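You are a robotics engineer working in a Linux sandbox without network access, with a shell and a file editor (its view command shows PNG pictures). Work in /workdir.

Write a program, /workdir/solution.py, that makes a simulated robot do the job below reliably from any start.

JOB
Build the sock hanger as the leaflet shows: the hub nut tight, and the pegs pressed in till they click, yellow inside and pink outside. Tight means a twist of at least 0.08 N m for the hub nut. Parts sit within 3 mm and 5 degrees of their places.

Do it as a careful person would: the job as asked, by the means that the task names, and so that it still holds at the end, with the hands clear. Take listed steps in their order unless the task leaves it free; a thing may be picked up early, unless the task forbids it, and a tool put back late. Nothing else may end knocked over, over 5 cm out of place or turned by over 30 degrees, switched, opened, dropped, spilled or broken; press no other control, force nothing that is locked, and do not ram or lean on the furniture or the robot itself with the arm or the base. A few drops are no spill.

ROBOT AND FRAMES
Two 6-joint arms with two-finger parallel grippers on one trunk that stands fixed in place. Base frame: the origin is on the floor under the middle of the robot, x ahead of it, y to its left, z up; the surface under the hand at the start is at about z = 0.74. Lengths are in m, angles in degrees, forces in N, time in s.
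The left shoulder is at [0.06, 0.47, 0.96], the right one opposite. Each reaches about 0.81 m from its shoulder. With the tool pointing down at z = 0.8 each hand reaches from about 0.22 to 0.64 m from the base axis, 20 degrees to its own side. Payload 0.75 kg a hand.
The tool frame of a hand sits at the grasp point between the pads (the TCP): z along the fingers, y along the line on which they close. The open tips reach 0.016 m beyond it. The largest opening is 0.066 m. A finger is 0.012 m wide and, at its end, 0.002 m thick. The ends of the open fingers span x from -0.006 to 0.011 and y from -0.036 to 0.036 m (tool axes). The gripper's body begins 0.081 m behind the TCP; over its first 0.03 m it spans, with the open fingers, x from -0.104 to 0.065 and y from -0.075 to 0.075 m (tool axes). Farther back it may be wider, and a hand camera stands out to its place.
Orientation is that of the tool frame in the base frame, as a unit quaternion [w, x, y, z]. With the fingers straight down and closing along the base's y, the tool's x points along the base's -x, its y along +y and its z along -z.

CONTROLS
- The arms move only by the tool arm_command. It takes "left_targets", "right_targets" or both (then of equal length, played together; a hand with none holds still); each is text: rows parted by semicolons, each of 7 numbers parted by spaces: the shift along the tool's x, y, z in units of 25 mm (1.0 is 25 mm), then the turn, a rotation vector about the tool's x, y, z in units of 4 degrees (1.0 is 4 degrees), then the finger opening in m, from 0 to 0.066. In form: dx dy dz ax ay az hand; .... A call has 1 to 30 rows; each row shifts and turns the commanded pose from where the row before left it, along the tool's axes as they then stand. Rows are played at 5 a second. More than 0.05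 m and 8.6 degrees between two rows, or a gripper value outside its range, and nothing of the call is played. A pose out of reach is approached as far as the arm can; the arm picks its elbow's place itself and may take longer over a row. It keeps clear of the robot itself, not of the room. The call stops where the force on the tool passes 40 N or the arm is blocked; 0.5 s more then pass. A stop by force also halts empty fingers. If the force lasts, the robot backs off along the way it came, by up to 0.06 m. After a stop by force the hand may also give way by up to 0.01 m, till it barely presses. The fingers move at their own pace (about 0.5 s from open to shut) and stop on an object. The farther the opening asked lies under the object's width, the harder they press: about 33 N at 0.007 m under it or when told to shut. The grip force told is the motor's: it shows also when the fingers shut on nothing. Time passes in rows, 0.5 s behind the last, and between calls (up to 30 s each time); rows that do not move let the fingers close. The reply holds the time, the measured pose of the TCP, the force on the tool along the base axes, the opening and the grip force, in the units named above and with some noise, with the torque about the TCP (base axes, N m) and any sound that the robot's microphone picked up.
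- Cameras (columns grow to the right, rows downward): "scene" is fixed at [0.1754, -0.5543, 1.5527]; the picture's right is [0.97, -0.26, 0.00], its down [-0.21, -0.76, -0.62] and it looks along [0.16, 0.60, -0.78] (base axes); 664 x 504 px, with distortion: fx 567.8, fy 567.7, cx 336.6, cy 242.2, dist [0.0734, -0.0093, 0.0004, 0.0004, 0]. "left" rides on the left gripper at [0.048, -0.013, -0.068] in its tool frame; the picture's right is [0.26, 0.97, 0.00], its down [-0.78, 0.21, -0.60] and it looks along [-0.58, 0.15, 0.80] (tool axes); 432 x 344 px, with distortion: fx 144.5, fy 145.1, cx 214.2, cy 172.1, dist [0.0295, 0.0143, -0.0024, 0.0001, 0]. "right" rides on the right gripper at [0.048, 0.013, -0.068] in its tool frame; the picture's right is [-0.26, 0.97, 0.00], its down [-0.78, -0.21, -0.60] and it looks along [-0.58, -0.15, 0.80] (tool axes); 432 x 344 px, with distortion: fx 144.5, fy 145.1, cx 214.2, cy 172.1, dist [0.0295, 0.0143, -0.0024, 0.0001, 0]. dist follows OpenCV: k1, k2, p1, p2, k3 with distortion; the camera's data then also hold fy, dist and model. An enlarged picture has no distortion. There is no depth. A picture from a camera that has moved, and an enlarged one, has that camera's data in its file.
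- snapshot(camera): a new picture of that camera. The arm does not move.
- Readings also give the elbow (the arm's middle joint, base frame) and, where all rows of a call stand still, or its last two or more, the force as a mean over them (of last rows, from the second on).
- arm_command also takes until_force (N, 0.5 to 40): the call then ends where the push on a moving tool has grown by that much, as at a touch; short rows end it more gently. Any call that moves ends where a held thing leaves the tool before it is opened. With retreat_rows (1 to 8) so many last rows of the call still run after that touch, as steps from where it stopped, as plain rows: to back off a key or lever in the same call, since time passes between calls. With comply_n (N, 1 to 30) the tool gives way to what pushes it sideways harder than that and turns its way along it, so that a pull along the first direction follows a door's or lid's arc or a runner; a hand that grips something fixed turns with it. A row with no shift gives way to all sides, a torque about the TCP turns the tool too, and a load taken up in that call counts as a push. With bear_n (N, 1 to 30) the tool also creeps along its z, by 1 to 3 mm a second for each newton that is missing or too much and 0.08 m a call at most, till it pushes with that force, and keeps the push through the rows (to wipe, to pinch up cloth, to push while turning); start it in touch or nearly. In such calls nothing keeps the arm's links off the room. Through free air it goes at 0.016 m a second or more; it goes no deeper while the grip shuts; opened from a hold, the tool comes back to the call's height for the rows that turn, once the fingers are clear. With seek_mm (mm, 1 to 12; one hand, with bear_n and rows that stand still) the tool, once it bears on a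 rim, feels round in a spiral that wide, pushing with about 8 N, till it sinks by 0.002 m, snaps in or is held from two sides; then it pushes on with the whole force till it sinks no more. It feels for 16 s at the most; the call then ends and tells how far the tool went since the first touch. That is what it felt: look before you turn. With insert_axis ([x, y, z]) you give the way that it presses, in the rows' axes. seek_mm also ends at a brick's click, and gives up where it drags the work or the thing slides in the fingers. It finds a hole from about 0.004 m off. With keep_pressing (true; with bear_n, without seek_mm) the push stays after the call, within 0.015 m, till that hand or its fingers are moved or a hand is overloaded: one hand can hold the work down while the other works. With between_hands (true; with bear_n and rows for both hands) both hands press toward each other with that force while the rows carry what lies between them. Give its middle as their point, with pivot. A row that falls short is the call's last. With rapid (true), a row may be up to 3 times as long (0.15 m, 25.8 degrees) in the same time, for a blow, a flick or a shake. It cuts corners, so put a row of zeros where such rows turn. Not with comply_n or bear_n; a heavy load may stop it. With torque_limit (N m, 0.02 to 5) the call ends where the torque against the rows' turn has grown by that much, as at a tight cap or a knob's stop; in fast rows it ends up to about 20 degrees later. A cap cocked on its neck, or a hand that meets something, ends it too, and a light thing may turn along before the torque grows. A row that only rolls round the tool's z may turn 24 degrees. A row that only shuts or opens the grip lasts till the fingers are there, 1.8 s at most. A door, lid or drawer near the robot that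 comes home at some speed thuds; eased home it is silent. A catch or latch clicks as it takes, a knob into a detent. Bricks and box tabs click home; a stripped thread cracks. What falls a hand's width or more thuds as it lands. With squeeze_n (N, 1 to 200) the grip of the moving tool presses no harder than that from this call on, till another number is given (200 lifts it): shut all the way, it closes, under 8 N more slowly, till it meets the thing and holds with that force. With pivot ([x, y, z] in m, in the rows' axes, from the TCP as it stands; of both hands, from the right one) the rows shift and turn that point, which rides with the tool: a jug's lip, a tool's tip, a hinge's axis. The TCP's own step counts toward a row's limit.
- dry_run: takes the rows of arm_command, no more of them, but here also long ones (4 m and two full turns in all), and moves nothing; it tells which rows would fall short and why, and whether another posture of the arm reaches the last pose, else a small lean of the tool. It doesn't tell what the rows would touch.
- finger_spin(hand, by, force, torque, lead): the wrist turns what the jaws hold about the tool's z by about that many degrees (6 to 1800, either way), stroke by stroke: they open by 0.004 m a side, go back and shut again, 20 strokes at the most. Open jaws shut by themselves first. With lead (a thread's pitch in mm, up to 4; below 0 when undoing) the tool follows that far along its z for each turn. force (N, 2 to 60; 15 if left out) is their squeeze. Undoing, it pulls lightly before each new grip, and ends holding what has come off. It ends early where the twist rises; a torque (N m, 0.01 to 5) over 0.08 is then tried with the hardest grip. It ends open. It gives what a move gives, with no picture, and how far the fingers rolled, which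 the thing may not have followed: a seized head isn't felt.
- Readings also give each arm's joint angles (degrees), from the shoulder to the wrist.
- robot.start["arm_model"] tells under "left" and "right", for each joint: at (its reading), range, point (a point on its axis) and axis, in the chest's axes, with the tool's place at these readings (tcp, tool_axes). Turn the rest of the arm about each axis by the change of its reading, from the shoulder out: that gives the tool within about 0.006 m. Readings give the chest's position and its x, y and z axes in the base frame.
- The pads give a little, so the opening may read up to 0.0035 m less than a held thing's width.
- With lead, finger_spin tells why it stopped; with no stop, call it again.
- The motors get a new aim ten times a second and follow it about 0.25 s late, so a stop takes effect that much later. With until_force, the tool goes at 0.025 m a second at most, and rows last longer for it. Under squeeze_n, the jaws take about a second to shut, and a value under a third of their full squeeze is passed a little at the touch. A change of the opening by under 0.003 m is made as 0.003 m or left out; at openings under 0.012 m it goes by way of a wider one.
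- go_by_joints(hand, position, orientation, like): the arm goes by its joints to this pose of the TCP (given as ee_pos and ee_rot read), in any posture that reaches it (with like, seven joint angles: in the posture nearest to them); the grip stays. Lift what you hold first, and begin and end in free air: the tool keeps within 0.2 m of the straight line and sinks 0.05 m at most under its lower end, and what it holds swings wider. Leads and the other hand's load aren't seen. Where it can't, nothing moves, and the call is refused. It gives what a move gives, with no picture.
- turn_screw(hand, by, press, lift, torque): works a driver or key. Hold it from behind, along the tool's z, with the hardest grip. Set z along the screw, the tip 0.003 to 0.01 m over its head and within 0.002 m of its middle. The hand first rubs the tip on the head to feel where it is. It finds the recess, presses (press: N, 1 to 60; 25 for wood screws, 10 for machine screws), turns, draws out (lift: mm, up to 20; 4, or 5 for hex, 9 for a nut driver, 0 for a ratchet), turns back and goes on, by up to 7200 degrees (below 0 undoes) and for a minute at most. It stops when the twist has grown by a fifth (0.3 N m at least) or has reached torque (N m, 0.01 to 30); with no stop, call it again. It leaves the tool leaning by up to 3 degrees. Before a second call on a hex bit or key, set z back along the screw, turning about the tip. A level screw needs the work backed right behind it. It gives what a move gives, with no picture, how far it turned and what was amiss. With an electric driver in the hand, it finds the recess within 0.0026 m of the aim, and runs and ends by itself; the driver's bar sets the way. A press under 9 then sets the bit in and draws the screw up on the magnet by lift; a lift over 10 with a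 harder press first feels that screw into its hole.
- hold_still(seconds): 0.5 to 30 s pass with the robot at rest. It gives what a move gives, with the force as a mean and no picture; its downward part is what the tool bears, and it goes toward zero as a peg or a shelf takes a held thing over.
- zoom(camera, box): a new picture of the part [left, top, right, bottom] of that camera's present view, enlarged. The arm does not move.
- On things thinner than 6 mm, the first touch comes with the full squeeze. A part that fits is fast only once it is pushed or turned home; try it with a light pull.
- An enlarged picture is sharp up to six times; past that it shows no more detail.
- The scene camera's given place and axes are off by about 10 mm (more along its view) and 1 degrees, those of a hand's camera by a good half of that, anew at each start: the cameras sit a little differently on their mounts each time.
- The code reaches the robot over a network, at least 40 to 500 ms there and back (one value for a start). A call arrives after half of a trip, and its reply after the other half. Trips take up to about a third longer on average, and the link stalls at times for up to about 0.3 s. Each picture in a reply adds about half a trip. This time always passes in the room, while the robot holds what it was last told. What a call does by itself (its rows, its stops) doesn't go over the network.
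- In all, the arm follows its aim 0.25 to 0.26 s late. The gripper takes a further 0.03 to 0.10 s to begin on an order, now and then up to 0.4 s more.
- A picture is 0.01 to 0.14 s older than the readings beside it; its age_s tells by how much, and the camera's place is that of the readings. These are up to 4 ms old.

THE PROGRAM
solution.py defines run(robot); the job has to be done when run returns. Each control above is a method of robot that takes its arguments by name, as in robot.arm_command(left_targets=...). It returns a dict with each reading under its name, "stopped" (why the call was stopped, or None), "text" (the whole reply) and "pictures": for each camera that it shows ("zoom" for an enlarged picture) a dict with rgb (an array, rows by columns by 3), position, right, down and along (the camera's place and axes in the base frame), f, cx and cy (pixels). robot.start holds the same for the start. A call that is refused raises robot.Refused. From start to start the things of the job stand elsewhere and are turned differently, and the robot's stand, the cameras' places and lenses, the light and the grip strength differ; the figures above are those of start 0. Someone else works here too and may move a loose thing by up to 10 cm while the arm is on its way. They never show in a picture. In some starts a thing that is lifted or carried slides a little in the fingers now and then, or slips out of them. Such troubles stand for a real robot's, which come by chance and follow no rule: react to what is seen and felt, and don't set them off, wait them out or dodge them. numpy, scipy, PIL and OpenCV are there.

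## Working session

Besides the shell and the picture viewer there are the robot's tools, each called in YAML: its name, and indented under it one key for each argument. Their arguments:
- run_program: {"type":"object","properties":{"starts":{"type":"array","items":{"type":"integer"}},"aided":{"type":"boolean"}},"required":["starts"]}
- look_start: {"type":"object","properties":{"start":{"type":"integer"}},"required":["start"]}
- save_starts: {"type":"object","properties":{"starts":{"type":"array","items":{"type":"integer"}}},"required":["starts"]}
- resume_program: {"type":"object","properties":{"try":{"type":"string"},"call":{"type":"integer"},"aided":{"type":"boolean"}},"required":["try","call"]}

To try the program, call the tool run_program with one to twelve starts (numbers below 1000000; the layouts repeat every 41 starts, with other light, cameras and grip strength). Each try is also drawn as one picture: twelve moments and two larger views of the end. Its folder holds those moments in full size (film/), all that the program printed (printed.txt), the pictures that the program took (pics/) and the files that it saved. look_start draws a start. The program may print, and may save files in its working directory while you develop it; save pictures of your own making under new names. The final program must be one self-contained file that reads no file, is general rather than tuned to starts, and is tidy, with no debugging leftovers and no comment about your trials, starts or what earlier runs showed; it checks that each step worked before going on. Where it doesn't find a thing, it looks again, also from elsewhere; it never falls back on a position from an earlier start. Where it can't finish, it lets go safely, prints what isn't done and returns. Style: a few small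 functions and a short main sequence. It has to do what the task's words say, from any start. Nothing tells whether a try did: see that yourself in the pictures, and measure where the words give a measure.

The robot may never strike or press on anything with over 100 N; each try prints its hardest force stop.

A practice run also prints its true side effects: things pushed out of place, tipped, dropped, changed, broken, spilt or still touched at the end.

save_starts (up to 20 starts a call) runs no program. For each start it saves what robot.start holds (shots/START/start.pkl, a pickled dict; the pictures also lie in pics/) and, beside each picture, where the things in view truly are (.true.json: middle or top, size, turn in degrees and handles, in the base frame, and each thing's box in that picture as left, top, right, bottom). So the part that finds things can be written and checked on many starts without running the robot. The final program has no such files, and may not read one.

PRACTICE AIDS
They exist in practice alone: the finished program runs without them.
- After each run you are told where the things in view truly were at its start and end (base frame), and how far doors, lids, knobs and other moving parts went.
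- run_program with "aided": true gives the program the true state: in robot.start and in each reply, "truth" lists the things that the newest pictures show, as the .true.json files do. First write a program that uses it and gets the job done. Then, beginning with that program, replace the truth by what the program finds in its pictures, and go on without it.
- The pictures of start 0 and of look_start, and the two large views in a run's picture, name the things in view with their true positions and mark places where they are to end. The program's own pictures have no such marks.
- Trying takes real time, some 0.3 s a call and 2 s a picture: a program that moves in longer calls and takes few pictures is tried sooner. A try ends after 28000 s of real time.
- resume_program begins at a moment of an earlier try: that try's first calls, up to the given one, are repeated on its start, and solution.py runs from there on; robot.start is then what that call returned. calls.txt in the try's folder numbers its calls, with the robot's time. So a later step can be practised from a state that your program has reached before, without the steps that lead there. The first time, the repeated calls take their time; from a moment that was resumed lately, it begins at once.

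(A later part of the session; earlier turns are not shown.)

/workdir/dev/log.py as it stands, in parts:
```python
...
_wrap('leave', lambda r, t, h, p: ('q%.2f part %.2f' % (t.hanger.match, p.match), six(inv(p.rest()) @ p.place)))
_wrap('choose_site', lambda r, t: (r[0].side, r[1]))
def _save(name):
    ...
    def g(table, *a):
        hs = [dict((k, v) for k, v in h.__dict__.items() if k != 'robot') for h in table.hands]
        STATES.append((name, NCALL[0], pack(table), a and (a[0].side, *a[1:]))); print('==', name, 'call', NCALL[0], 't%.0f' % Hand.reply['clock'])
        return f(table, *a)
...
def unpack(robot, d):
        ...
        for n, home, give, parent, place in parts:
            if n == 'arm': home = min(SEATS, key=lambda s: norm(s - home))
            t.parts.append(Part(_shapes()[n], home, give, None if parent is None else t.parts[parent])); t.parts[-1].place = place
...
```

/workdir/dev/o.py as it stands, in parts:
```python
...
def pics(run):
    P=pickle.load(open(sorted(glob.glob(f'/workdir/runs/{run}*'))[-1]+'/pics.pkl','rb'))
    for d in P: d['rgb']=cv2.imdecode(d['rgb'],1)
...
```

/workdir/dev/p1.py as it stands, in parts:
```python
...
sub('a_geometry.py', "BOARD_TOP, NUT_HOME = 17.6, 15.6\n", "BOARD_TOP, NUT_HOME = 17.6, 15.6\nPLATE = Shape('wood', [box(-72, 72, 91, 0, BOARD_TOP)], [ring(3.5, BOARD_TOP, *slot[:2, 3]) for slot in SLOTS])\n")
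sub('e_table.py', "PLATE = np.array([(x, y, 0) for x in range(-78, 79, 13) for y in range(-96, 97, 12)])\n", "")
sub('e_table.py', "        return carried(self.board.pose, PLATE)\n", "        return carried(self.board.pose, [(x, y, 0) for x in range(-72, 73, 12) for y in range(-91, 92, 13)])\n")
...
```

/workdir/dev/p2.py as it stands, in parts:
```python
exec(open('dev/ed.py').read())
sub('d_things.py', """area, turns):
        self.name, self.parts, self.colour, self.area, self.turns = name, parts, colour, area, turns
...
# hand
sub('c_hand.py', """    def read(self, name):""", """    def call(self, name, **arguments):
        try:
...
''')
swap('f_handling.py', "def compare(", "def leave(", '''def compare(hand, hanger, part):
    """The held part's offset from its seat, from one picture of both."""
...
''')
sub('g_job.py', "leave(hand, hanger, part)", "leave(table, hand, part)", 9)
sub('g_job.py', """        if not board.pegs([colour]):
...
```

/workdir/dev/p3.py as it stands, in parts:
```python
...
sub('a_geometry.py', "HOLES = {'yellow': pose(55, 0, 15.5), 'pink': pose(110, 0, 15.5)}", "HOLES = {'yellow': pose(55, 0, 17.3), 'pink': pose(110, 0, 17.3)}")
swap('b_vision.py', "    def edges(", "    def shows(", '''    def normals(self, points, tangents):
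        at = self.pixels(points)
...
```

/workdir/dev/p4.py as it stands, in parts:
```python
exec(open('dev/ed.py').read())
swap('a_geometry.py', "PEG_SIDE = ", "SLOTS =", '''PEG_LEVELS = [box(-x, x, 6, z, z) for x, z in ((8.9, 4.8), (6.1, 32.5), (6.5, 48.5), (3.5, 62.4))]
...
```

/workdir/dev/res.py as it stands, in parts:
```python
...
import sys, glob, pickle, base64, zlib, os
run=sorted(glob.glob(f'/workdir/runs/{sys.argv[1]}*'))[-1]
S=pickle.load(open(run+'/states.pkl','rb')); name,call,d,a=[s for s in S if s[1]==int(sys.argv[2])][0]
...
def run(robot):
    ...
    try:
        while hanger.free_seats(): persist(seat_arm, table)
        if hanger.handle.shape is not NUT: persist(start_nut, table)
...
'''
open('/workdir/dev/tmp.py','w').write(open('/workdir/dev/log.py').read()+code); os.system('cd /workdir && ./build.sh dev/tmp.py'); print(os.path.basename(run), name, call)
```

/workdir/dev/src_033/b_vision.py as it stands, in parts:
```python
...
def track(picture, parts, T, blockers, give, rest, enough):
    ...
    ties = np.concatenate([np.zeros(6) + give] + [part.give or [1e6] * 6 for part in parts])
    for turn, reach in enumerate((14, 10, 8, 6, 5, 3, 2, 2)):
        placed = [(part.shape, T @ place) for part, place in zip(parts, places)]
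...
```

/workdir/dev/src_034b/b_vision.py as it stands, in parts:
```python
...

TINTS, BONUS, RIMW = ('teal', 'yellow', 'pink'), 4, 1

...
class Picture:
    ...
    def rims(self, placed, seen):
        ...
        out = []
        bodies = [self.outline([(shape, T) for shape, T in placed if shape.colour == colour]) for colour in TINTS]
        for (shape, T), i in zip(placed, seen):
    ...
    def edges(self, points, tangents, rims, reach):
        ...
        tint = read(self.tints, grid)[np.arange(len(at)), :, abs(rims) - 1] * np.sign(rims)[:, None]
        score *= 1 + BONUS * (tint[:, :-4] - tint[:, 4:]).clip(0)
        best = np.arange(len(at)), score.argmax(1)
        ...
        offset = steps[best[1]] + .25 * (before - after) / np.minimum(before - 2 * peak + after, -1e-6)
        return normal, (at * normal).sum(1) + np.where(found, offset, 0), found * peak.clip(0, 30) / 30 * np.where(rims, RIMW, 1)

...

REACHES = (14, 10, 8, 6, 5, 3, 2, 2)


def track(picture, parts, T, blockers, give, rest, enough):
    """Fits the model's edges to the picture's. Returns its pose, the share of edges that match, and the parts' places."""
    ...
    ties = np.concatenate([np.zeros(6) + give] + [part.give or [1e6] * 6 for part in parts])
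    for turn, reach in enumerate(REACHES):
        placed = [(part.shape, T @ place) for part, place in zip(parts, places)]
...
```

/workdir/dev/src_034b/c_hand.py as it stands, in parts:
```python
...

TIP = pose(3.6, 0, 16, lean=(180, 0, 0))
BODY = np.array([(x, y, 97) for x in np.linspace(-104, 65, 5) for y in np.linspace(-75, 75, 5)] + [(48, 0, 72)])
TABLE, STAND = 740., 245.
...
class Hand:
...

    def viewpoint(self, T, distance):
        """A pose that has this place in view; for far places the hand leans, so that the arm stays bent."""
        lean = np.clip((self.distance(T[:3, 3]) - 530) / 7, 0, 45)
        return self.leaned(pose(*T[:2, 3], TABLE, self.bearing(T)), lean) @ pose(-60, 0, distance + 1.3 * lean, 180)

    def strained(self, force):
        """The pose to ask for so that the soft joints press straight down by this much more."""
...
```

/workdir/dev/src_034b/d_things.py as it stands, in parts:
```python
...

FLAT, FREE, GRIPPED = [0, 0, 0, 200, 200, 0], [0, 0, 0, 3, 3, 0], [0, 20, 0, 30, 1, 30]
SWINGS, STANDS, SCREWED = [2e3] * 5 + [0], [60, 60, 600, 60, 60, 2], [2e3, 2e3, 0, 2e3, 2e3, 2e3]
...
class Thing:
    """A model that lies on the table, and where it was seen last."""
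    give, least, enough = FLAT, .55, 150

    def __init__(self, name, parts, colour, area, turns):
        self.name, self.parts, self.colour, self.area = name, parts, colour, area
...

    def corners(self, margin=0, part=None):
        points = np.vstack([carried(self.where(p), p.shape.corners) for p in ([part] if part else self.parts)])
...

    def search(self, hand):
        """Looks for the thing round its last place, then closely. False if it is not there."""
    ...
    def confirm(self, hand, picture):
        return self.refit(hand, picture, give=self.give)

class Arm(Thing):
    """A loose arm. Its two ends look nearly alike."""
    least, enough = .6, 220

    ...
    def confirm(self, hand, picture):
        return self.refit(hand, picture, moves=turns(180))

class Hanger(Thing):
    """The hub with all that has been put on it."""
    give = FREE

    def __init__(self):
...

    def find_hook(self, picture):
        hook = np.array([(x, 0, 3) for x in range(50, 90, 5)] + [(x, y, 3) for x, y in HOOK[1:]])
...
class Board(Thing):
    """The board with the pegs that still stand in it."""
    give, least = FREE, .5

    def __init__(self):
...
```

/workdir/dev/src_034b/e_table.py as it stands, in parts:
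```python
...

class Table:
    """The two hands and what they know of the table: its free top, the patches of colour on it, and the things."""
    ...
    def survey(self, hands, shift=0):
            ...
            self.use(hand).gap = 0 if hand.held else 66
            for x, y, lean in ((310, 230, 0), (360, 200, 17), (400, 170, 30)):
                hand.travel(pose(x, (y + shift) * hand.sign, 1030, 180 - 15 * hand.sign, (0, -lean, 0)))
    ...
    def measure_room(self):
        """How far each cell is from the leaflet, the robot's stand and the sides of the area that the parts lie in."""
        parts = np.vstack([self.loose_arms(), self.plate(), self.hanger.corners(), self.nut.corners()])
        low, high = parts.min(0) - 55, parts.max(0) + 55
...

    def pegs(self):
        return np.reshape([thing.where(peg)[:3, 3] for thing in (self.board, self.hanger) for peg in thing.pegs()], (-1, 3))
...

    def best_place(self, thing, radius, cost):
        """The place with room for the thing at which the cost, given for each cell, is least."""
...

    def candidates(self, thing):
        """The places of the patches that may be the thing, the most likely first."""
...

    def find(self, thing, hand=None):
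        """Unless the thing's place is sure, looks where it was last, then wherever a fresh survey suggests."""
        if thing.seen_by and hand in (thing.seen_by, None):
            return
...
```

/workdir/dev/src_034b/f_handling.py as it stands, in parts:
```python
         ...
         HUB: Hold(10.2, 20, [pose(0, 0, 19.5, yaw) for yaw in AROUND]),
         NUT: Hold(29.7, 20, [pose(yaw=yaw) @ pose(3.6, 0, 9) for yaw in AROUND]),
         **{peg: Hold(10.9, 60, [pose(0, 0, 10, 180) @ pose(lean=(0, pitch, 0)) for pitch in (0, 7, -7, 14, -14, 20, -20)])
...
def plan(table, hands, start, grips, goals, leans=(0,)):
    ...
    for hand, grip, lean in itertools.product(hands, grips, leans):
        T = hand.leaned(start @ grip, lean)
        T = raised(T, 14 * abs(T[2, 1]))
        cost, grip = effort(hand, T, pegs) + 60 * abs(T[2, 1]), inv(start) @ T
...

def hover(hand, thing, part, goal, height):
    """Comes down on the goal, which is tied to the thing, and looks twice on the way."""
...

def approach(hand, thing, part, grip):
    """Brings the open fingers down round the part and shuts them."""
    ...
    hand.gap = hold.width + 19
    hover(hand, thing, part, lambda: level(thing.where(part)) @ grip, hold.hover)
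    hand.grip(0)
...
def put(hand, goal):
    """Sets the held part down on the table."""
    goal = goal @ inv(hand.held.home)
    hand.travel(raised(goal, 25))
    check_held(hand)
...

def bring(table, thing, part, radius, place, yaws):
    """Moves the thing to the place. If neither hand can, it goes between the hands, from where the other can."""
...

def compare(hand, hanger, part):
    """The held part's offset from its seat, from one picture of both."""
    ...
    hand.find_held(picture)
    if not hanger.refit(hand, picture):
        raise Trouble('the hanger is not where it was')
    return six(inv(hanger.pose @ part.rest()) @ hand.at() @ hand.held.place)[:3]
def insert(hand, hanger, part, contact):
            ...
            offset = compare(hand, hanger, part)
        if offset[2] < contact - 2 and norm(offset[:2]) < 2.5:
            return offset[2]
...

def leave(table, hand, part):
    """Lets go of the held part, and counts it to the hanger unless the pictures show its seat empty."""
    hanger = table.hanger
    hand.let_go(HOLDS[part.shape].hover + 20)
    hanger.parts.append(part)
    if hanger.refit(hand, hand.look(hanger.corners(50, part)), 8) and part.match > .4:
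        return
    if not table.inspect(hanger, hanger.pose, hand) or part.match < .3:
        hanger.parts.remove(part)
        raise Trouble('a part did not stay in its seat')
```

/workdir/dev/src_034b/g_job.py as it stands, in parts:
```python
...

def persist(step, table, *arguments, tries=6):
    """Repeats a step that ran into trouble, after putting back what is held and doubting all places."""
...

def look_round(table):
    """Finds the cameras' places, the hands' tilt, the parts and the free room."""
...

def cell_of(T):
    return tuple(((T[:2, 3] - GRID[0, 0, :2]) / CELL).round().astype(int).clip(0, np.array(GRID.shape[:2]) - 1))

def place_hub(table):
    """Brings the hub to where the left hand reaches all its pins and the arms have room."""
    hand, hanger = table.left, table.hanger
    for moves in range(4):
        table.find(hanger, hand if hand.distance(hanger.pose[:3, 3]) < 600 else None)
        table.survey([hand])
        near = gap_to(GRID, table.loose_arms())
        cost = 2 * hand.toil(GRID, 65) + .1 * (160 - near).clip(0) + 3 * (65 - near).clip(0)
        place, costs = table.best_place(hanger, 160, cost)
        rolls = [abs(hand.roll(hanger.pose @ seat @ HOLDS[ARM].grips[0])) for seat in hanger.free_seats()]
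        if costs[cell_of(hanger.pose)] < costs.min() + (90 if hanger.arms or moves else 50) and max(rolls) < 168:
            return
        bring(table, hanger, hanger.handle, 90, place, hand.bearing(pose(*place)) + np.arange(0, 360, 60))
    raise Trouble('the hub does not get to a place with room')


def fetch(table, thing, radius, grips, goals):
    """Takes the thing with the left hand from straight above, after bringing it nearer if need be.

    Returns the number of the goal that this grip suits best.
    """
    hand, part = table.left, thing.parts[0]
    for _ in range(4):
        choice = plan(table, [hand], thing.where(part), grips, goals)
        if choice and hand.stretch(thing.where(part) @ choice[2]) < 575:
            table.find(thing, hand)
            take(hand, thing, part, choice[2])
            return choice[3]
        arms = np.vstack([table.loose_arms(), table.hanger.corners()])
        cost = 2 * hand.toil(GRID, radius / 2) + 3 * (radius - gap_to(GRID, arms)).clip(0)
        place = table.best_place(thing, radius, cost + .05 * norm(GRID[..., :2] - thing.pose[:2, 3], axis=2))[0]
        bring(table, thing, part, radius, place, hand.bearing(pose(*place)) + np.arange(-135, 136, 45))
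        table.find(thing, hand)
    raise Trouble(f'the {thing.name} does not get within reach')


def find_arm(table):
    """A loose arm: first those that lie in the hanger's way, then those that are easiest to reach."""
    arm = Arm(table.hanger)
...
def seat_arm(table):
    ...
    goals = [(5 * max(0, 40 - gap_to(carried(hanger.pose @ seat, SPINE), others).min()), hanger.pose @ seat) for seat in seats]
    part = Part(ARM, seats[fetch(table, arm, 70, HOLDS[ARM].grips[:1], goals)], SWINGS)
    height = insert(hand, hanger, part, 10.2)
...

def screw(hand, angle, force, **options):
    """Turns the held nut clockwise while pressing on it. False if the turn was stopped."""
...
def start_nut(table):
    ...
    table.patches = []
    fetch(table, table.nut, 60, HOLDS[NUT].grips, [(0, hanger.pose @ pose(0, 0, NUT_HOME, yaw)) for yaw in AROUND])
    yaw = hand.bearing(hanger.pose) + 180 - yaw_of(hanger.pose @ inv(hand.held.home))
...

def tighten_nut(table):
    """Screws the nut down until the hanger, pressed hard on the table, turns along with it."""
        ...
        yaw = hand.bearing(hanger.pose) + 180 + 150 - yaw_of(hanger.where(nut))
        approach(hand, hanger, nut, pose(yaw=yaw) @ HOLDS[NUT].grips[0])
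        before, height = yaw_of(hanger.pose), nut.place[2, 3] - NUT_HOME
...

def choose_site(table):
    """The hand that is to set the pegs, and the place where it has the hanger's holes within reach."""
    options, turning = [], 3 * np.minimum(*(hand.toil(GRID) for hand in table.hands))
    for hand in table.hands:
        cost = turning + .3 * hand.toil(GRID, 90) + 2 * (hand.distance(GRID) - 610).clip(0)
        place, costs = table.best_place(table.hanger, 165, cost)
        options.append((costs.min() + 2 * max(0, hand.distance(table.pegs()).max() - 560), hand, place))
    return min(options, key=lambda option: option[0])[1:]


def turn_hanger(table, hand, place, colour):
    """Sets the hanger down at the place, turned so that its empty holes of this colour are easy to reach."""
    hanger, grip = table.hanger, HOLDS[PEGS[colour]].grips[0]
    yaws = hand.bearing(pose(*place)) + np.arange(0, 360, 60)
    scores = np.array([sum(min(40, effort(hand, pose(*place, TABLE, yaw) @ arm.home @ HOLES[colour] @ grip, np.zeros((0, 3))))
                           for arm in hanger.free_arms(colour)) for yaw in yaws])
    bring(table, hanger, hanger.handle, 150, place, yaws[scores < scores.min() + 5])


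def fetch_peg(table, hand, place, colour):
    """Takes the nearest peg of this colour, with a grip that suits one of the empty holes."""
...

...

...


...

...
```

View /workdir/dev/a.png

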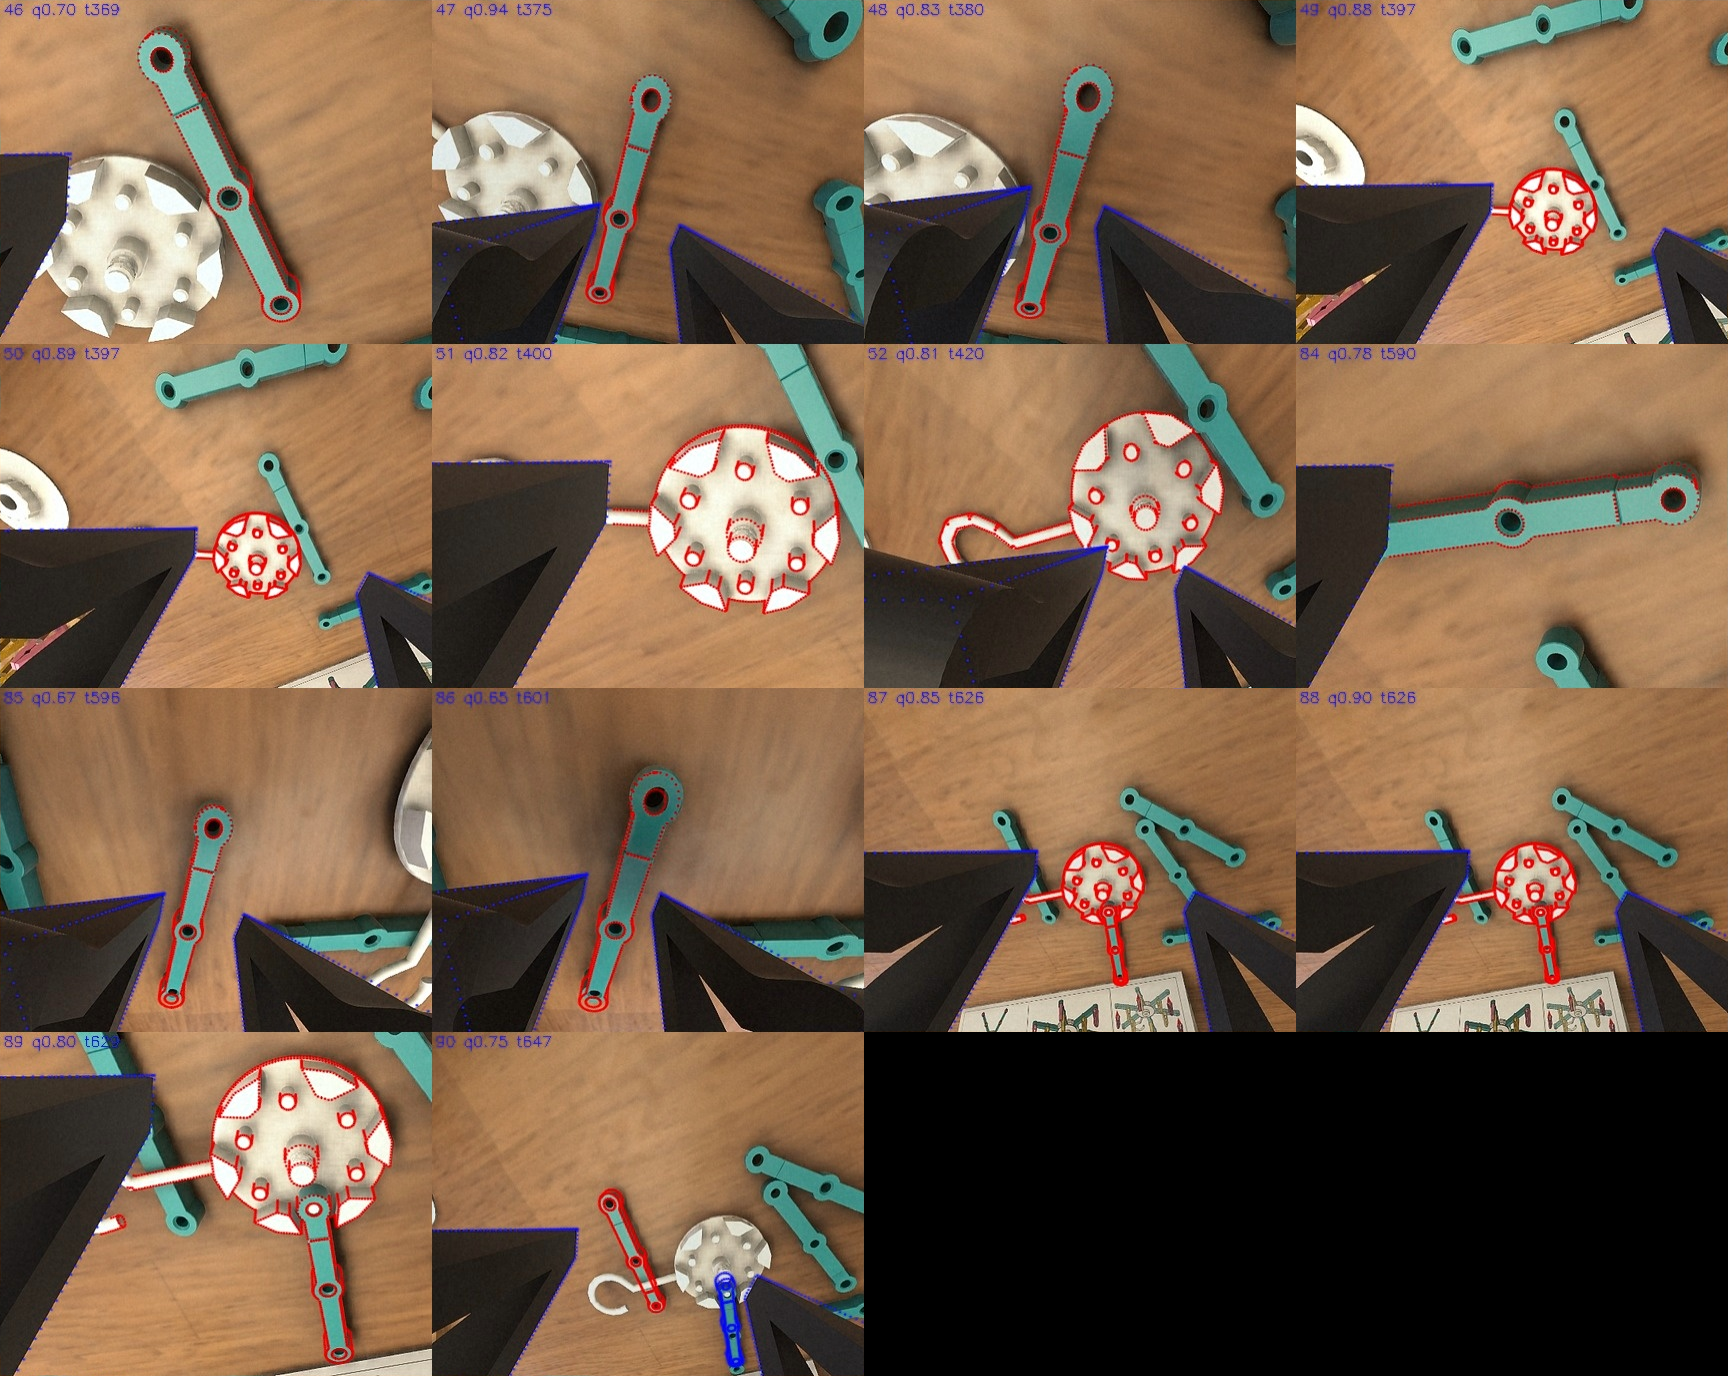

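```bash
cd /workdir; cat > /tmp/e.py <<'EOF'
exec(open('dev/ed.py').read())
# vision constants
sub('b_vision.py', "TINTS, BONUS, RIMW = ('teal', 'yellow', 'pink'), 4, 1", "TINTS = 'teal', 'yellow', 'pink'")
sub('b_vision.py', "1 + BONUS * (", "1 + 4 * (")
sub('b_vision.py', "np.where(rims, RIMW, 1)", "np.where(rims, 2, 1)")
sub('b_vision.py', "REACHES = (14, 10, 8, 6, 5, 3, 2, 2)\n\n\n", "")
sub('b_vision.py', "enumerate(REACHES)", "enumerate((14, 10, 8, 6, 5, 3, 2, 2))")
# hand
swap('c_hand.py', "    def viewpoint(", "    def strained(", '''    def viewpoint(self, T, distance):
        """A pose that has this place in view. The hand leans to keep the arm bent, and to look past the robot's stand."""
        far, near = np.clip((self.distance(T[:3, 3]) - 530) / 7, 0, 45), np.clip((330 - T[0, 3]) / 4, 0, 30)
        return self.leaned(pose(*T[:2, 3], TABLE, self.bearing(T)), far - near) @ pose(-60, 0, distance + 1.3 * far, 180)

''')
# things
sub('d_things.py', "FLAT, FREE, GRIPPED = [0, 0, 0, 200, 200, 0], [0, 0, 0, 3, 3, 0], [0, 20, 0, 30, 1, 30]",
    "FLAT, FREE, NEARBY, GRIPPED = [0, 0, 0, 200, 200, 0], [0, 0, 0, 3, 3, 0], [0, 0, 30, 10, 10, 0], [0, 20, 0, 30, 1, 30]")
sub('d_things.py', "give, least, enough = FLAT, .55, 150", "give, least, enough = FLAT, .48, 150")
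sub('d_things.py', "def __init__(self, name, parts, colour, area, turns):", "def __init__(self, name, parts, colour=None, area=0, turns=()):")
swap('d_things.py', "    def corners(self", "    def pegs(self", '''    def outline(self, margin=0, part=None):
        points = np.vstack([carried(self.where(p), p.shape.points[::2]) for p in ([part] if part else self.parts)])
        return np.vstack([points + shift for shift in ring(margin, 0, n=4)]) if margin else points

''')
sub('d_things.py', "    def search(self, hand):", '''    def focus(self, hand, picture, part, reach=0):
        """Refits to a close picture of this part."""
        return self.refit(hand, picture, reach)

    def search(self, hand):''')
sub('d_things.py', "return self.refit(hand, picture, give=self.give)", "return self.refit(hand, picture, give=self.give, least=.55)")
sub('d_things.py', "    least, enough = .6, 220", "    least, enough = .55, 220")
sub('d_things.py', "return self.refit(hand, picture, moves=turns(180))", "return self.refit(hand, picture, moves=turns(180), least=.6)")
sub('d_things.py', "    def find_hook(self, picture):", '''    def focus(self, hand, picture, part, reach=0):
        """An arm that bears a peg is fitted on its own, as a close picture of its end shows little of the hub."""
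        arm = part.parent or part
        own = [other for other in self.parts if arm in (other, other.parent)]
        if len(own) < 2:
            return self.refit(hand, picture, reach)
        end = arm.place @ HOLES['pink']
        branch = Thing('arm', [Part(other.shape, inv(end) @ other.place, other.parent and STANDS) for other in own])
        branch.pose, branch.beside = self.pose @ end, [(other.shape, self.where(other)) for other in self.parts if other not in own]
        found = branch.refit(hand, picture, reach, give=NEARBY)
        self.pose, self.match = level(branch.pose @ inv(end)), branch.match
        return found

    def find_hook(self, picture):''')
sub('d_things.py', "    give, least = FREE, .5\n", "    give = FREE\n")
# table
sub('e_table.py', "((310, 230, 0), (360, 200, 17), (400, 170, 30))", "((320, 260, -14), (350, 210, 10), (400, 170, 30))")
sub('e_table.py', "class Table:", '''def cheapest(cost):
    return GRID[np.unravel_index(cost.argmin(), cost.shape)]


def cell_of(T):
    return tuple(((T[:2, 3] - GRID[0, 0, :2]) / CELL).round().astype(int).clip(0, np.array(GRID.shape[:2]) - 1))


class Table:''')
swap('e_table.py', "    def best_place(", "    def candidates(", '''    def crowding(self, thing, radius):
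        """For each cell: the cost of having less room than this round the thing."""
        room = np.minimum(self.room, gap_to(GRID, self.clutter(thing)))
        return 3 * (radius - room).clip(0) + .1 * (radius + 30 - room).clip(0)

    def spots(self, thing, cost):
        """For many turns of the thing: the cheapest place at which it lies clear of all else, as its cost and pose."""
        arms, outline, spots = self.loose_arms(), thing.outline(), []
        if isinstance(thing, Arm):
            arms = arms[gap_to(arms, outline) > 25]
        gap = gap_to(GRID, np.vstack([self.clutter(thing), arms]))
        touching = (20 * (20 - gap).clip(0) + (40 - gap).clip(0)).astype(np.float32)
        for turn in turns(10):
            footprint = np.zeros((71, 71), np.uint8)
            footprint[tuple((carried(turn @ inv(thing.pose), outline)[:, :2].T / CELL + 35.5).astype(int))] = 1
            total = cost + cv2.dilate(touching, footprint)
            spots.append((total.min(), pose(*cheapest(total)[:2], thing.pose[2, 3]) @ turn))
        return spots

''')
for f in ('d_things.py', 'e_table.py', 'f_handling.py', 'g_job.py'):
    sub(f, '.corners(', '.outline(', -1)
# handling
sub('f_handling.py', "[pose(yaw=yaw) @ pose(3.6, 0, 9) for yaw in AROUND]", "[pose(0, 0, 9, yaw) for yaw in AROUND]")
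sub('f_handling.py', "T = hand.leaned(start @ grip, lean)\n", "T = hand.leaned(start @ grip @ pose(z=6), lean) @ pose(z=-6)\n")
swap('f_handling.py', "def hover(", "def approach(", '''def hover(hand, thing, part, grip, height):
    """Comes down on the grip, which is given in the part's frame, and looks twice on the way."""
    def goal(height):
        return raised(level(thing.where(part)) @ grip, height)

    hand.travel(goal(height + 35))
    if thing.refit(hand, hand.look(thing.outline(45, part)), 20, give=thing.give):
        hand.land(goal(height))
        if thing.focus(hand, hand.look(thing.outline(30, part)), part, 6):
            return hand.land(goal(0), rise=height)
    raise Trouble(f'the {thing.name} is not where it was')


''')
sub('f_handling.py', "hover(hand, thing, part, lambda: level(thing.where(part)) @ grip, hold.hover)", "hover(hand, thing, part, grip, hold.hover)")
sub('f_handling.py', "    goal = goal @ inv(hand.held.home)\n", "    goal = pose(*goal[:2, 3], hand.origin[2, 3], yaw_of(goal)) @ inv(hand.held.home)\n")
swap('f_handling.py', "def bring(", "def compare(", '''def bring(table, thing, part, spots):
    """Moves the thing to one of the spots or, if neither hand can, between the hands, from where the other one can."""
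    radius = norm(thing.outline() - thing.pose[:3, 3], axis=1).max() + 10
    between = np.maximum(*(hand.toil(GRID) for hand in table.hands)) + table.crowding(thing, radius)
    for spots in (spots, table.spots(thing, between)):
        goals = [(cost, spot @ part.place) for cost, spot in spots if cost < min(cost for cost, _ in spots) + 40]
        choice = plan(table, table.hands, thing.where(part), HOLDS[part.shape].grips, goals, LEANS)
        if choice:
            _, hand, grip, k = choice
            table.find(thing, hand)
            take(table.use(hand), thing, part, grip)
            thing.pose = goals[k][1] @ inv(part.place)
            return put(hand, goals[k][1])
    raise Trouble(f'the {thing.name} is out of reach')


''')
sub('f_handling.py', "    if not hanger.refit(hand, picture):\n", "    if not hanger.focus(hand, picture, part):\n")
sub('f_handling.py', "if offset[2] < contact - 2 and norm(offset[:2]) < 2.5:", "if offset[2] < contact - 2 and norm(offset[:2]) < 3.5:")
# job
sub('g_job.py', "tries=6", "tries=8")
swap('g_job.py', "def cell_of(", "def find_arm(", '''def place_hub(table):
    """Brings the hub to where the left hand reaches all its pins and the arms have room."""
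    def roll(T):
        return max(abs(hand.roll(T @ seat @ HOLDS[ARM].grips[0])) for seat in hanger.free_seats())

    hand, hanger = table.left, table.hanger
    for moves in range(4):
        hanger.seen_by = None
        table.find(hanger, hand if hand.distance(hanger.pose[:3, 3]) < 600 else None)
        table.survey([hand])
        cost = 2 * hand.toil(GRID, 65) + table.crowding(hanger, 160)
        spots = table.spots(hanger, cost + .1 * (160 - gap_to(GRID, table.loose_arms())).clip(0))
        spots = [spot for spot in spots if roll(spot[1]) < 160]
        gain = cost[cell_of(hanger.pose)] - cost[cell_of(min(spots, key=lambda spot: spot[0])[1])]
        if moves == 3 or (gain < (90 if hanger.arms or moves else 50) and roll(hanger.pose) < 168):
            return
        bring(table, hanger, hanger.handle, spots)


def fetch(table, thing, grips, goals):
    """Takes the thing with the left hand from straight above, after bringing it nearer if need be.

    Returns the number of the goal that this grip suits best.
    """
    hand, part = table.left, thing.parts[0]
    for _ in range(4):
        choice = plan(table, [hand], thing.where(part), grips, goals)
        if choice and hand.stretch(thing.where(part) @ choice[2]) < 575:
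            table.find(thing, hand)
            take(hand, thing, part, choice[2])
            return choice[3]
        cost = 2 * hand.toil(GRID, 35) + table.crowding(thing, 65) + .05 * norm(GRID - thing.pose[:3, 3], axis=2)
        bring(table, thing, part, [spot for spot in table.spots(thing, cost) if abs(hand.roll(spot[1])) > 40])
        table.find(thing, hand)
    raise Trouble(f'the {thing.name} does not get within reach')


''')
sub('g_job.py', "fetch(table, arm, 70, HOLDS", "fetch(table, arm, HOLDS")
sub('g_job.py', "    fetch(table, table.nut, 60, HOLDS[NUT].grips, [(0,", "    grips = [grip @ ON_AXIS for grip in HOLDS[NUT].grips]\n    fetch(table, table.nut, grips, [(0,")
sub('g_job.py', "pose(yaw=yaw) @ HOLDS[NUT].grips[0])", "pose(yaw=yaw) @ HOLDS[NUT].grips[0] @ ON_AXIS)")
sub('c_hand.py', "TIP = pose(3.6, 0, 16, lean=(180, 0, 0))\n", "ON_AXIS = pose(3.6)\nTIP = ON_AXIS @ pose(z=16, lean=(180, 0, 0))\n")
swap('g_job.py', "def choose_site(", "def fetch_peg(", '''def choose_site(table):
    """The hand that is to set the pegs, and how well each place suits it for the hanger."""
    options, turning = [], 3 * np.minimum(*(hand.toil(GRID) for hand in table.hands)) + table.crowding(table.hanger, 165)
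    for hand in table.hands:
        site = turning + .3 * hand.toil(GRID, 90) + 2 * (hand.distance(GRID) - 610).clip(0)
        options.append((site.min() + 2 * max(0, hand.distance(table.pegs()).max() - 560), hand, site))
    return min(options, key=lambda option: option[0])[1:]


def turn_hanger(table, hand, site, colour):
    """Sets the hanger down at the site, turned so that its empty holes of this colour are easy to reach."""
    hanger = table.hanger
    grips = [arm.home @ HOLES[colour] @ HOLDS[PEGS[colour]].grips[0] for arm in hanger.free_arms(colour)]
    spots = [(cost + 4 * sum(min(40, effort(hand, spot @ grip, np.zeros((0, 3)))) for grip in grips), spot)
             for cost, spot in table.spots(hanger, site)]
    bring(table, hanger, hanger.handle, spots)


''')
sub('g_job.py', "def fetch_peg(table, hand, place, colour):", "def fetch_peg(table, hand, site, colour):")
sub('g_job.py', "turn_hanger(table, hand, place, colour)\n    raise", "turn_hanger(table, hand, site, colour)\n    raise")
sub('g_job.py', "def set_peg(table, hand, place, colour):", "def set_peg(table, hand, site, colour):")
sub('g_job.py', "fetch_peg(table, hand, place, colour)", "fetch_peg(table, hand, site, colour)")
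sub('g_job.py', "for turns in range(4):", "for moves in range(4):")
sub('g_job.py', "25 + 40 * turns", "25 + 40 * moves")
sub('g_job.py', "insert(hand, hanger, part, 11.6)", "insert(hand, hanger, part, 9.8)")
sub('g_job.py', "hand, place = choose_site(table)", "hand, site = choose_site(table)")
sub('g_job.py', "persist(set_peg, table, hand, place, colour)", "persist(set_peg, table, hand, site, colour)")
swap('g_job.py', "def align_arms(", "def withdraw(", '''def align_arms(table):
    """Pushes each arm that has swung aside back to the middle of its slot, by closing a finger on one of its pegs."""
    hanger = table.hanger
    for pushes in range(24):
        hanger.seen_by = None
        table.find(hanger)
        arm, swing = max(zip(hanger.arms, hanger.swings()), key=lambda entry: abs(entry[1]))
        if abs(swing) < .9 + pushes / 30:
            return
        back = pose(yaw=-np.clip(swing, -9, 9))
        grips = [back @ pose(x, -2 * np.sign(swing), 68, yaw) for x in (110, 55) for yaw in (180, 0)]
        choice = plan(table, table.hands, hanger.where(arm), grips, [(0, hanger.where(arm))], LEANS[:4])
        if not choice:
            raise Trouble('an arm that has swung aside is out of reach')
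        _, hand, grip, _ = choice
        table.find(hanger, hand)
        hand.gap = 66
        hover(table.use(hand), hanger, arm, grip, 26)
        hand.grip(16)
        hand.grip(66)
        hand.lift(36)
    raise Trouble('the arms do not stay in line')


''')
EOF
python /tmp/e.py; grep -n "corners" src/*.py | cut -c1-170; grep -n "best_place" src/*.py dev/log.py
```

```text
src/a_geometry.py:90:def prism(corners, z0, z1):
src/a_geometry.py:91:    return np.array([(x, y, z) for x, y in corners for z in (z0, z1)], float)
src/a_geometry.py:108:        self.corners = np.vstack(self.solids)
src/a_geometry.py:109:        self.middle = (self.corners.min(0) + self.corners.max(0)) / 2
src/a_geometry.py:110:        self.radius = norm(self.corners - self.middle, axis=1).max()
src/a_geometry.py:115:            for i, (corners, neighbours) in enumerate(zip(hull.simplices, hull.neighbors)):
src/a_geometry.py:119:                        lines.append((*solid[np.delete(corners, j)], n1, n2, k))
src/b_vision.py:43:                corners = ((self.pixels(carried(T, solid)) + .5) / shrink - .5).clip(-2000, 2000)
src/b_vision.py:44:                cv2.fillConvexPoly(out, cv2.convexHull((corners * 8).astype(np.int32)), 1, shift=3)
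src/c_hand.py:181:        corners = np.r_[0, 0, self.size]
src/c_hand.py:187:            corners = np.r_[middle - half, middle + half]
src/c_hand.py:188:        reply = self.call('zoom', camera=self.side, box=[int(round(v)) for v in corners])
```

```bash
cd /workdir; cat > /tmp/e.py <<'EOF'
exec(open('dev/ed.py').read())
swap('f_handling.py', "def leave(", None, '''def leave(table, hand, part):
    """Lets go of the held part, and counts it to the hanger unless a fresh look shows its seat empty."""
    hanger = table.hanger
    hand.let_go(HOLDS[part.shape].hover + 20)
    hanger.parts.append(part)
    table.find(hanger, hand, afresh=True)
    if part.match < .3:
        hanger.parts.remove(part)
        raise Trouble('a part did not stay in its seat')


''')
sub('f_handling.py', "        choice = plan(table, table.hands, thing.where(part), HOLDS[part.shape].grips, goals, LEANS)",
    "        choice = plan(table, free, thing.where(part), HOLDS[part.shape].grips, goals, LEANS)")
sub('f_handling.py', "    radius = norm(thing.outline() - thing.pose[:3, 3], axis=1).max() + 10\n",
    "    free, radius = [hand for hand in table.hands if not hand.held], norm(thing.outline() - thing.pose[:3, 3], axis=1).max()\n")
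sub('e_table.py', "def find(self, thing, hand=None):", "def find(self, thing, hand=None, afresh=False):")
sub('e_table.py', "if thing.seen_by and hand in (thing.seen_by, None):", "if thing.seen_by and hand in (thing.seen_by, None) and not afresh:")
swap('g_job.py', "def persist(", "def look_round(", '''def persist(step, table, *arguments, tries=8):
    """Repeats a step that runs into trouble, until so many tries have added no part to the hanger."""
    setbacks = []
    while True:
        try:
            if setbacks:
                start_over(table)
            return step(table, *arguments)
        except Trouble as trouble:
            setbacks.append(len(table.hanger.parts))
            if setbacks.count(setbacks[-1]) == tries:
                raise
            print(f'{trouble}; trying again')


def start_over(table):
    """Doubts all places, and puts back what is held unless it is a peg."""
    for thing in (table.hanger, table.board, table.nut):
        thing.seen_by = None
    for hand in table.hands:
        if hand.held:
            hand.lift(50)
            if hand.held.shape.colour not in PEGS:
                put(hand, hand.origin)


''')
sub('g_job.py', "        hanger.seen_by = None\n        table.find(hanger, hand if hand.distance(hanger.pose[:3, 3]) < 600 else None)", "        table.find(hanger, hand if hand.distance(hanger.pose[:3, 3]) < 600 else None)")
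sub('g_job.py', "        hanger.seen_by = None\n        table.find(hanger, hand)\n", "        table.find(hanger, hand, afresh=True)\n")
sub('g_job.py', "        hanger.seen_by = None\n        table.find(hanger)\n", "        table.find(hanger, afresh=True)\n")
sub('g_job.py', "def screw(hand,", '''def seat_arms(table):
    while table.hanger.free_seats():
        seat_arm(table)


def screw(hand,''')
sub('g_job.py', '''def tighten_nut(table):''', '''def tighten_nut(table):''')
sub('g_job.py', '''    hand, hanger = table.left, table.hanger
    table.find(hanger, hand)
    table.find(table.nut)
''', '''    hand, hanger = table.left, table.hanger
    if hanger.handle.shape is NUT:
        return
    table.find(hanger, hand)
    table.find(table.nut)
''')
sub('g_job.py', '''    if not choice:
        raise Trouble(f'no hole for the {colour} peg is within reach')
''', '''    if not choice:
        return turn_hanger(table, hand, site, colour)
''')
sub('g_job.py', "def align_arms(table):", '''def set_pegs(table, hand, site, colour):
    for _ in range(12):
        if not table.hanger.free_arms(colour):
            return
        set_peg(table, hand, site, colour)
    raise Trouble(f'the holes for the {colour} pegs stay out of reach')


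def align_arms(table):''')
swap('g_job.py', "def run(robot):", None, '''def run(robot):
    table = Table(robot)
    try:
        persist(look_round, table, tries=2)
        persist(seat_arms, table)
        persist(start_nut, table)
        persist(tighten_nut, table)
        hand, site = choose_site(table)
        persist(set_pegs, table, hand, site, 'yellow')
        persist(set_pegs, table, hand, site, 'pink')
        persist(align_arms, table)
    except Trouble as trouble:
        print(f'Not finished: {trouble}.')
    withdraw(table)
''')
swap('g_job.py', "def withdraw(", "def run(", '''def withdraw(table):
    for hand in table.hands:
        try:
            if hand.held:
                hand.lift(50)
                put(hand, hand.origin)
            table.park(hand)
        except Trouble as trouble:
            print(f'The {hand.side} hand did not withdraw: {trouble}.')


''')
EOF
python /tmp/e.py
python - <<'EOF'
s=open('/workdir/dev/log.py').read()
s=s.replace("_wrap('choose_site', lambda r, t: (r[0].side, r[1]))","""_wrap('choose_site', lambda r, t: (r[0].side, cheapest(r[1])))
_wrap('hover', lambda r, h, th, p, g, ht: (h.side, th.name, 'q%.2f' % th.match, 'lean %.0f' % norm(lean_of(g)), 'stretch %.0f' % h.stretch(h.at()), 'off', six(inv(level(th.where(p)) @ g) @ h.at())[:3], *([g[:3, 3], th.swings()] if ht == 26 else [])))
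_st = Hand.straighten
def _s(self, T):
    if norm(lean_of(T)) > 2.5: print('   tilt', self.side, 'f%d' % len(FILM), lean_of(T)[:2], six(frame(self.tilt, [0, 0, 0]))[3:5])
    return _st(self, T)
Hand.straighten = _s""")
s=s.replace("a and (a[0].side, *a[1:])","a and (a[0].side, a[1].astype(np.float16), a[2])")
open('/workdir/dev/log.py','w').write(s)
s=open('/workdir/dev/res.py').read()
s=s.replace("run=sorted(glob.glob(f'/workdir/runs/{sys.argv[1]}*'))[-1]","run=f'/workdir/runs/{sys.argv[1]}'")
a=s.index("        while hanger.free_seats()"); b=s.index("        persist(align_arms")
s=s[:a]+"""        persist(seat_arms, table); persist(start_nut, table)
        if name in ('seat_arm', 'start_nut', 'tighten_nut'): persist(tighten_nut, table)
        hand, site = choose_site(table)
        if a: hand = getattr(table, a[0]); site = a[1].astype(float) if a[1].ndim == 2 else site
        for colour in HOLES: persist(set_pegs, table, hand, site, colour)
"""+s[b:]
open('/workdir/dev/res.py','w').write(s)
s=open('/workdir/dev/o.py').read()
s=s.replace("sorted(glob.glob(f'/workdir/runs/{run}*'))[-1]+'/pics.pkl'","f'/workdir/runs/{run}/pics.pkl'")
open('/workdir/dev/o.py','w').write(s)
s=open('/workdir/dev/log.py').read()
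s=s.replace("            if n == 'arm': home","            if n in HOLES and parent is not None: home = HOLES[n]\n            if n == 'arm': home")
open('/workdir/dev/log.py','w').write(s)
EOF
./build.sh dev/log.py; python -m pyflakes solution.py 2>&1 | head; cat src/g_job.py | sed -n 1,140p
```

```text
python3.13: No module named pyflakes
# ---------------------------------------------------------------- the job

def persist(step, table, *arguments, tries=8):
    """Repeats a step that runs into trouble, until so many tries have added no part to the hanger."""
    setbacks = []
    while True:
        try:
            if setbacks:
                start_over(table)
            return step(table, *arguments)
        except Trouble as trouble:
            setbacks.append(len(table.hanger.parts))
            if setbacks.count(setbacks[-1]) == tries:
                raise
            print(f'{trouble}; trying again')


def start_over(table):
    """Doubts all places, and puts back what is held unless it is a peg."""
    for thing in (table.hanger, table.board, table.nut):
        thing.seen_by = None
    for hand in table.hands:
        if hand.held:
            hand.lift(50)
            if hand.held.shape.colour not in PEGS:
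                put(hand, hand.origin)


def look_round(table):
    """Finds the cameras' places, the hands' tilt, the parts and the free room."""
    for hand in table.hands:
        for y in (200, 330, 80):
            table.use(hand).travel(pose(340, y * hand.sign, 960, 180))
            if hand.find_fingers():
                break
        else:
            raise Trouble(f'the {hand.side} camera does not show its fingers')
    table.survey(table.hands[::-1])
    table.find(table.hanger, table.left)
    table.find(table.board, table.right)
    table.survey(table.hands[::-1])
    table.find(table.nut)
    table.measure_room()


def place_hub(table):
    """Brings the hub to where the left hand reaches all its pins and the arms have room."""
    def roll(T):
        return max(abs(hand.roll(T @ seat @ HOLDS[ARM].grips[0])) for seat in hanger.free_seats())

    hand, hanger = table.left, table.hanger
    for moves in range(4):
        table.find(hanger, hand if hand.distance(hanger.pose[:3, 3]) < 600 else None)
        table.survey([hand])
        cost = 2 * hand.toil(GRID, 65) + table.crowding(hanger, 160)
        spots = table.spots(hanger, cost + .1 * (160 - gap_to(GRID, table.loose_arms())).clip(0))
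        spots = [spot for spot in spots if roll(spot[1]) < 160]
        gain = cost[cell_of(hanger.pose)] - cost[cell_of(min(spots, key=lambda spot: spot[0])[1])]
        if moves == 3 or (gain < (90 if hanger.arms or moves else 50) and roll(hanger.pose) < 168):
            return
        bring(table, hanger, hanger.handle, spots)


def fetch(table, thing, grips, goals):
    """Takes the thing with the left hand from straight above, after bringing it nearer if need be.

    Returns the number of the goal that this grip suits best.
    """
    hand, part = table.left, thing.parts[0]
    for _ in range(4):
        choice = plan(table, [hand], thing.where(part), grips, goals)
        if choice and hand.stretch(thing.where(part) @ choice[2]) < 575:
            table.find(thing, hand)
            take(hand, thing, part, choice[2])
            return choice[3]
        cost = 2 * hand.toil(GRID, 35) + table.crowding(thing, 65) + .05 * norm(GRID - thing.pose[:3, 3], axis=2)
        bring(table, thing, part, [spot for spot in table.spots(thing, cost) if abs(hand.roll(spot[1])) > 40])
        table.find(thing, hand)
    raise Trouble(f'the {thing.name} does not get within reach')


def find_arm(table):
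    """A loose arm: first those that lie in the hanger's way, then those that are easiest to reach."""
    arm = Arm(table.hanger)
    for shift in (0, -70, 70):
        if shift:
            table.survey(table.hands[::-1], shift)
        cells = table.loose_arms()
        for _ in range(4):
            if len(cells):
                away = norm(cells[:, :2] - table.hanger.pose[:2, 3], axis=1).clip(0, 170)
                around = norm(cells - cells[(away + .05 * table.left.distance(cells)).argmin()], axis=1) < 70
                if table.inspect(arm, pose(*cells[around].mean(0)[:2], TABLE), table.left):
                    return arm
                cells = cells[~around]
    raise Trouble('no loose arm is to be seen')


def seat_arm(table):
    hand, hanger = table.left, table.hanger
    place_hub(table)
    arm, others, seats = find_arm(table), table.loose_arms(), hanger.free_seats()
    others = others[gap_to(others, carried(arm.where(arm.parts[0]), SPINE)) > 30]
    goals = [(5 * max(0, 40 - gap_to(carried(hanger.pose @ seat, SPINE), others).min()), hanger.pose @ seat) for seat in seats]
    part = Part(ARM, seats[fetch(table, arm, HOLDS[ARM].grips[:1], goals)], SWINGS)
    height = insert(hand, hanger, part, 10.2)
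    hand.move(raised(hand.at(), -1.5 - height), step=2.5)
    if compare(hand, hanger, part)[2] > 2.5:
        raise Trouble('the arm does not go down on its pin')
    leave(table, hand, part)


def seat_arms(table):
    while table.hanger.free_seats():
        seat_arm(table)


def screw(hand, angle, force, **options):
    """Turns the held nut clockwise while pressing on it. False if the turn was stopped."""
    n = int(np.ceil(angle / 22.5))
    return hand.play([np.zeros(6)] * 4 + [np.r_[np.zeros(5), angle / n]] * n, bear_n=force, **options)


def start_nut(table):
    """Sets the nut on the post, where its thread catches."""
    hand, hanger = table.left, table.hanger
    if hanger.handle.shape is NUT:
        return
    table.find(hanger, hand)
    table.find(table.nut)
    table.patches = []
    grips = [grip @ ON_AXIS for grip in HOLDS[NUT].grips]
    fetch(table, table.nut, grips, [(0, hanger.pose @ pose(0, 0, NUT_HOME, yaw)) for yaw in AROUND])
    yaw = hand.bearing(hanger.pose) + 180 - yaw_of(hanger.pose @ inv(hand.held.home))
    part = Part(NUT, pose(0, 0, NUT_HOME, yaw), SCREWED)
    part.place = raised(part.home, insert(hand, hanger, part, 13.7))
    screw(hand, 150, 8)
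    leave(table, hand, part)
```

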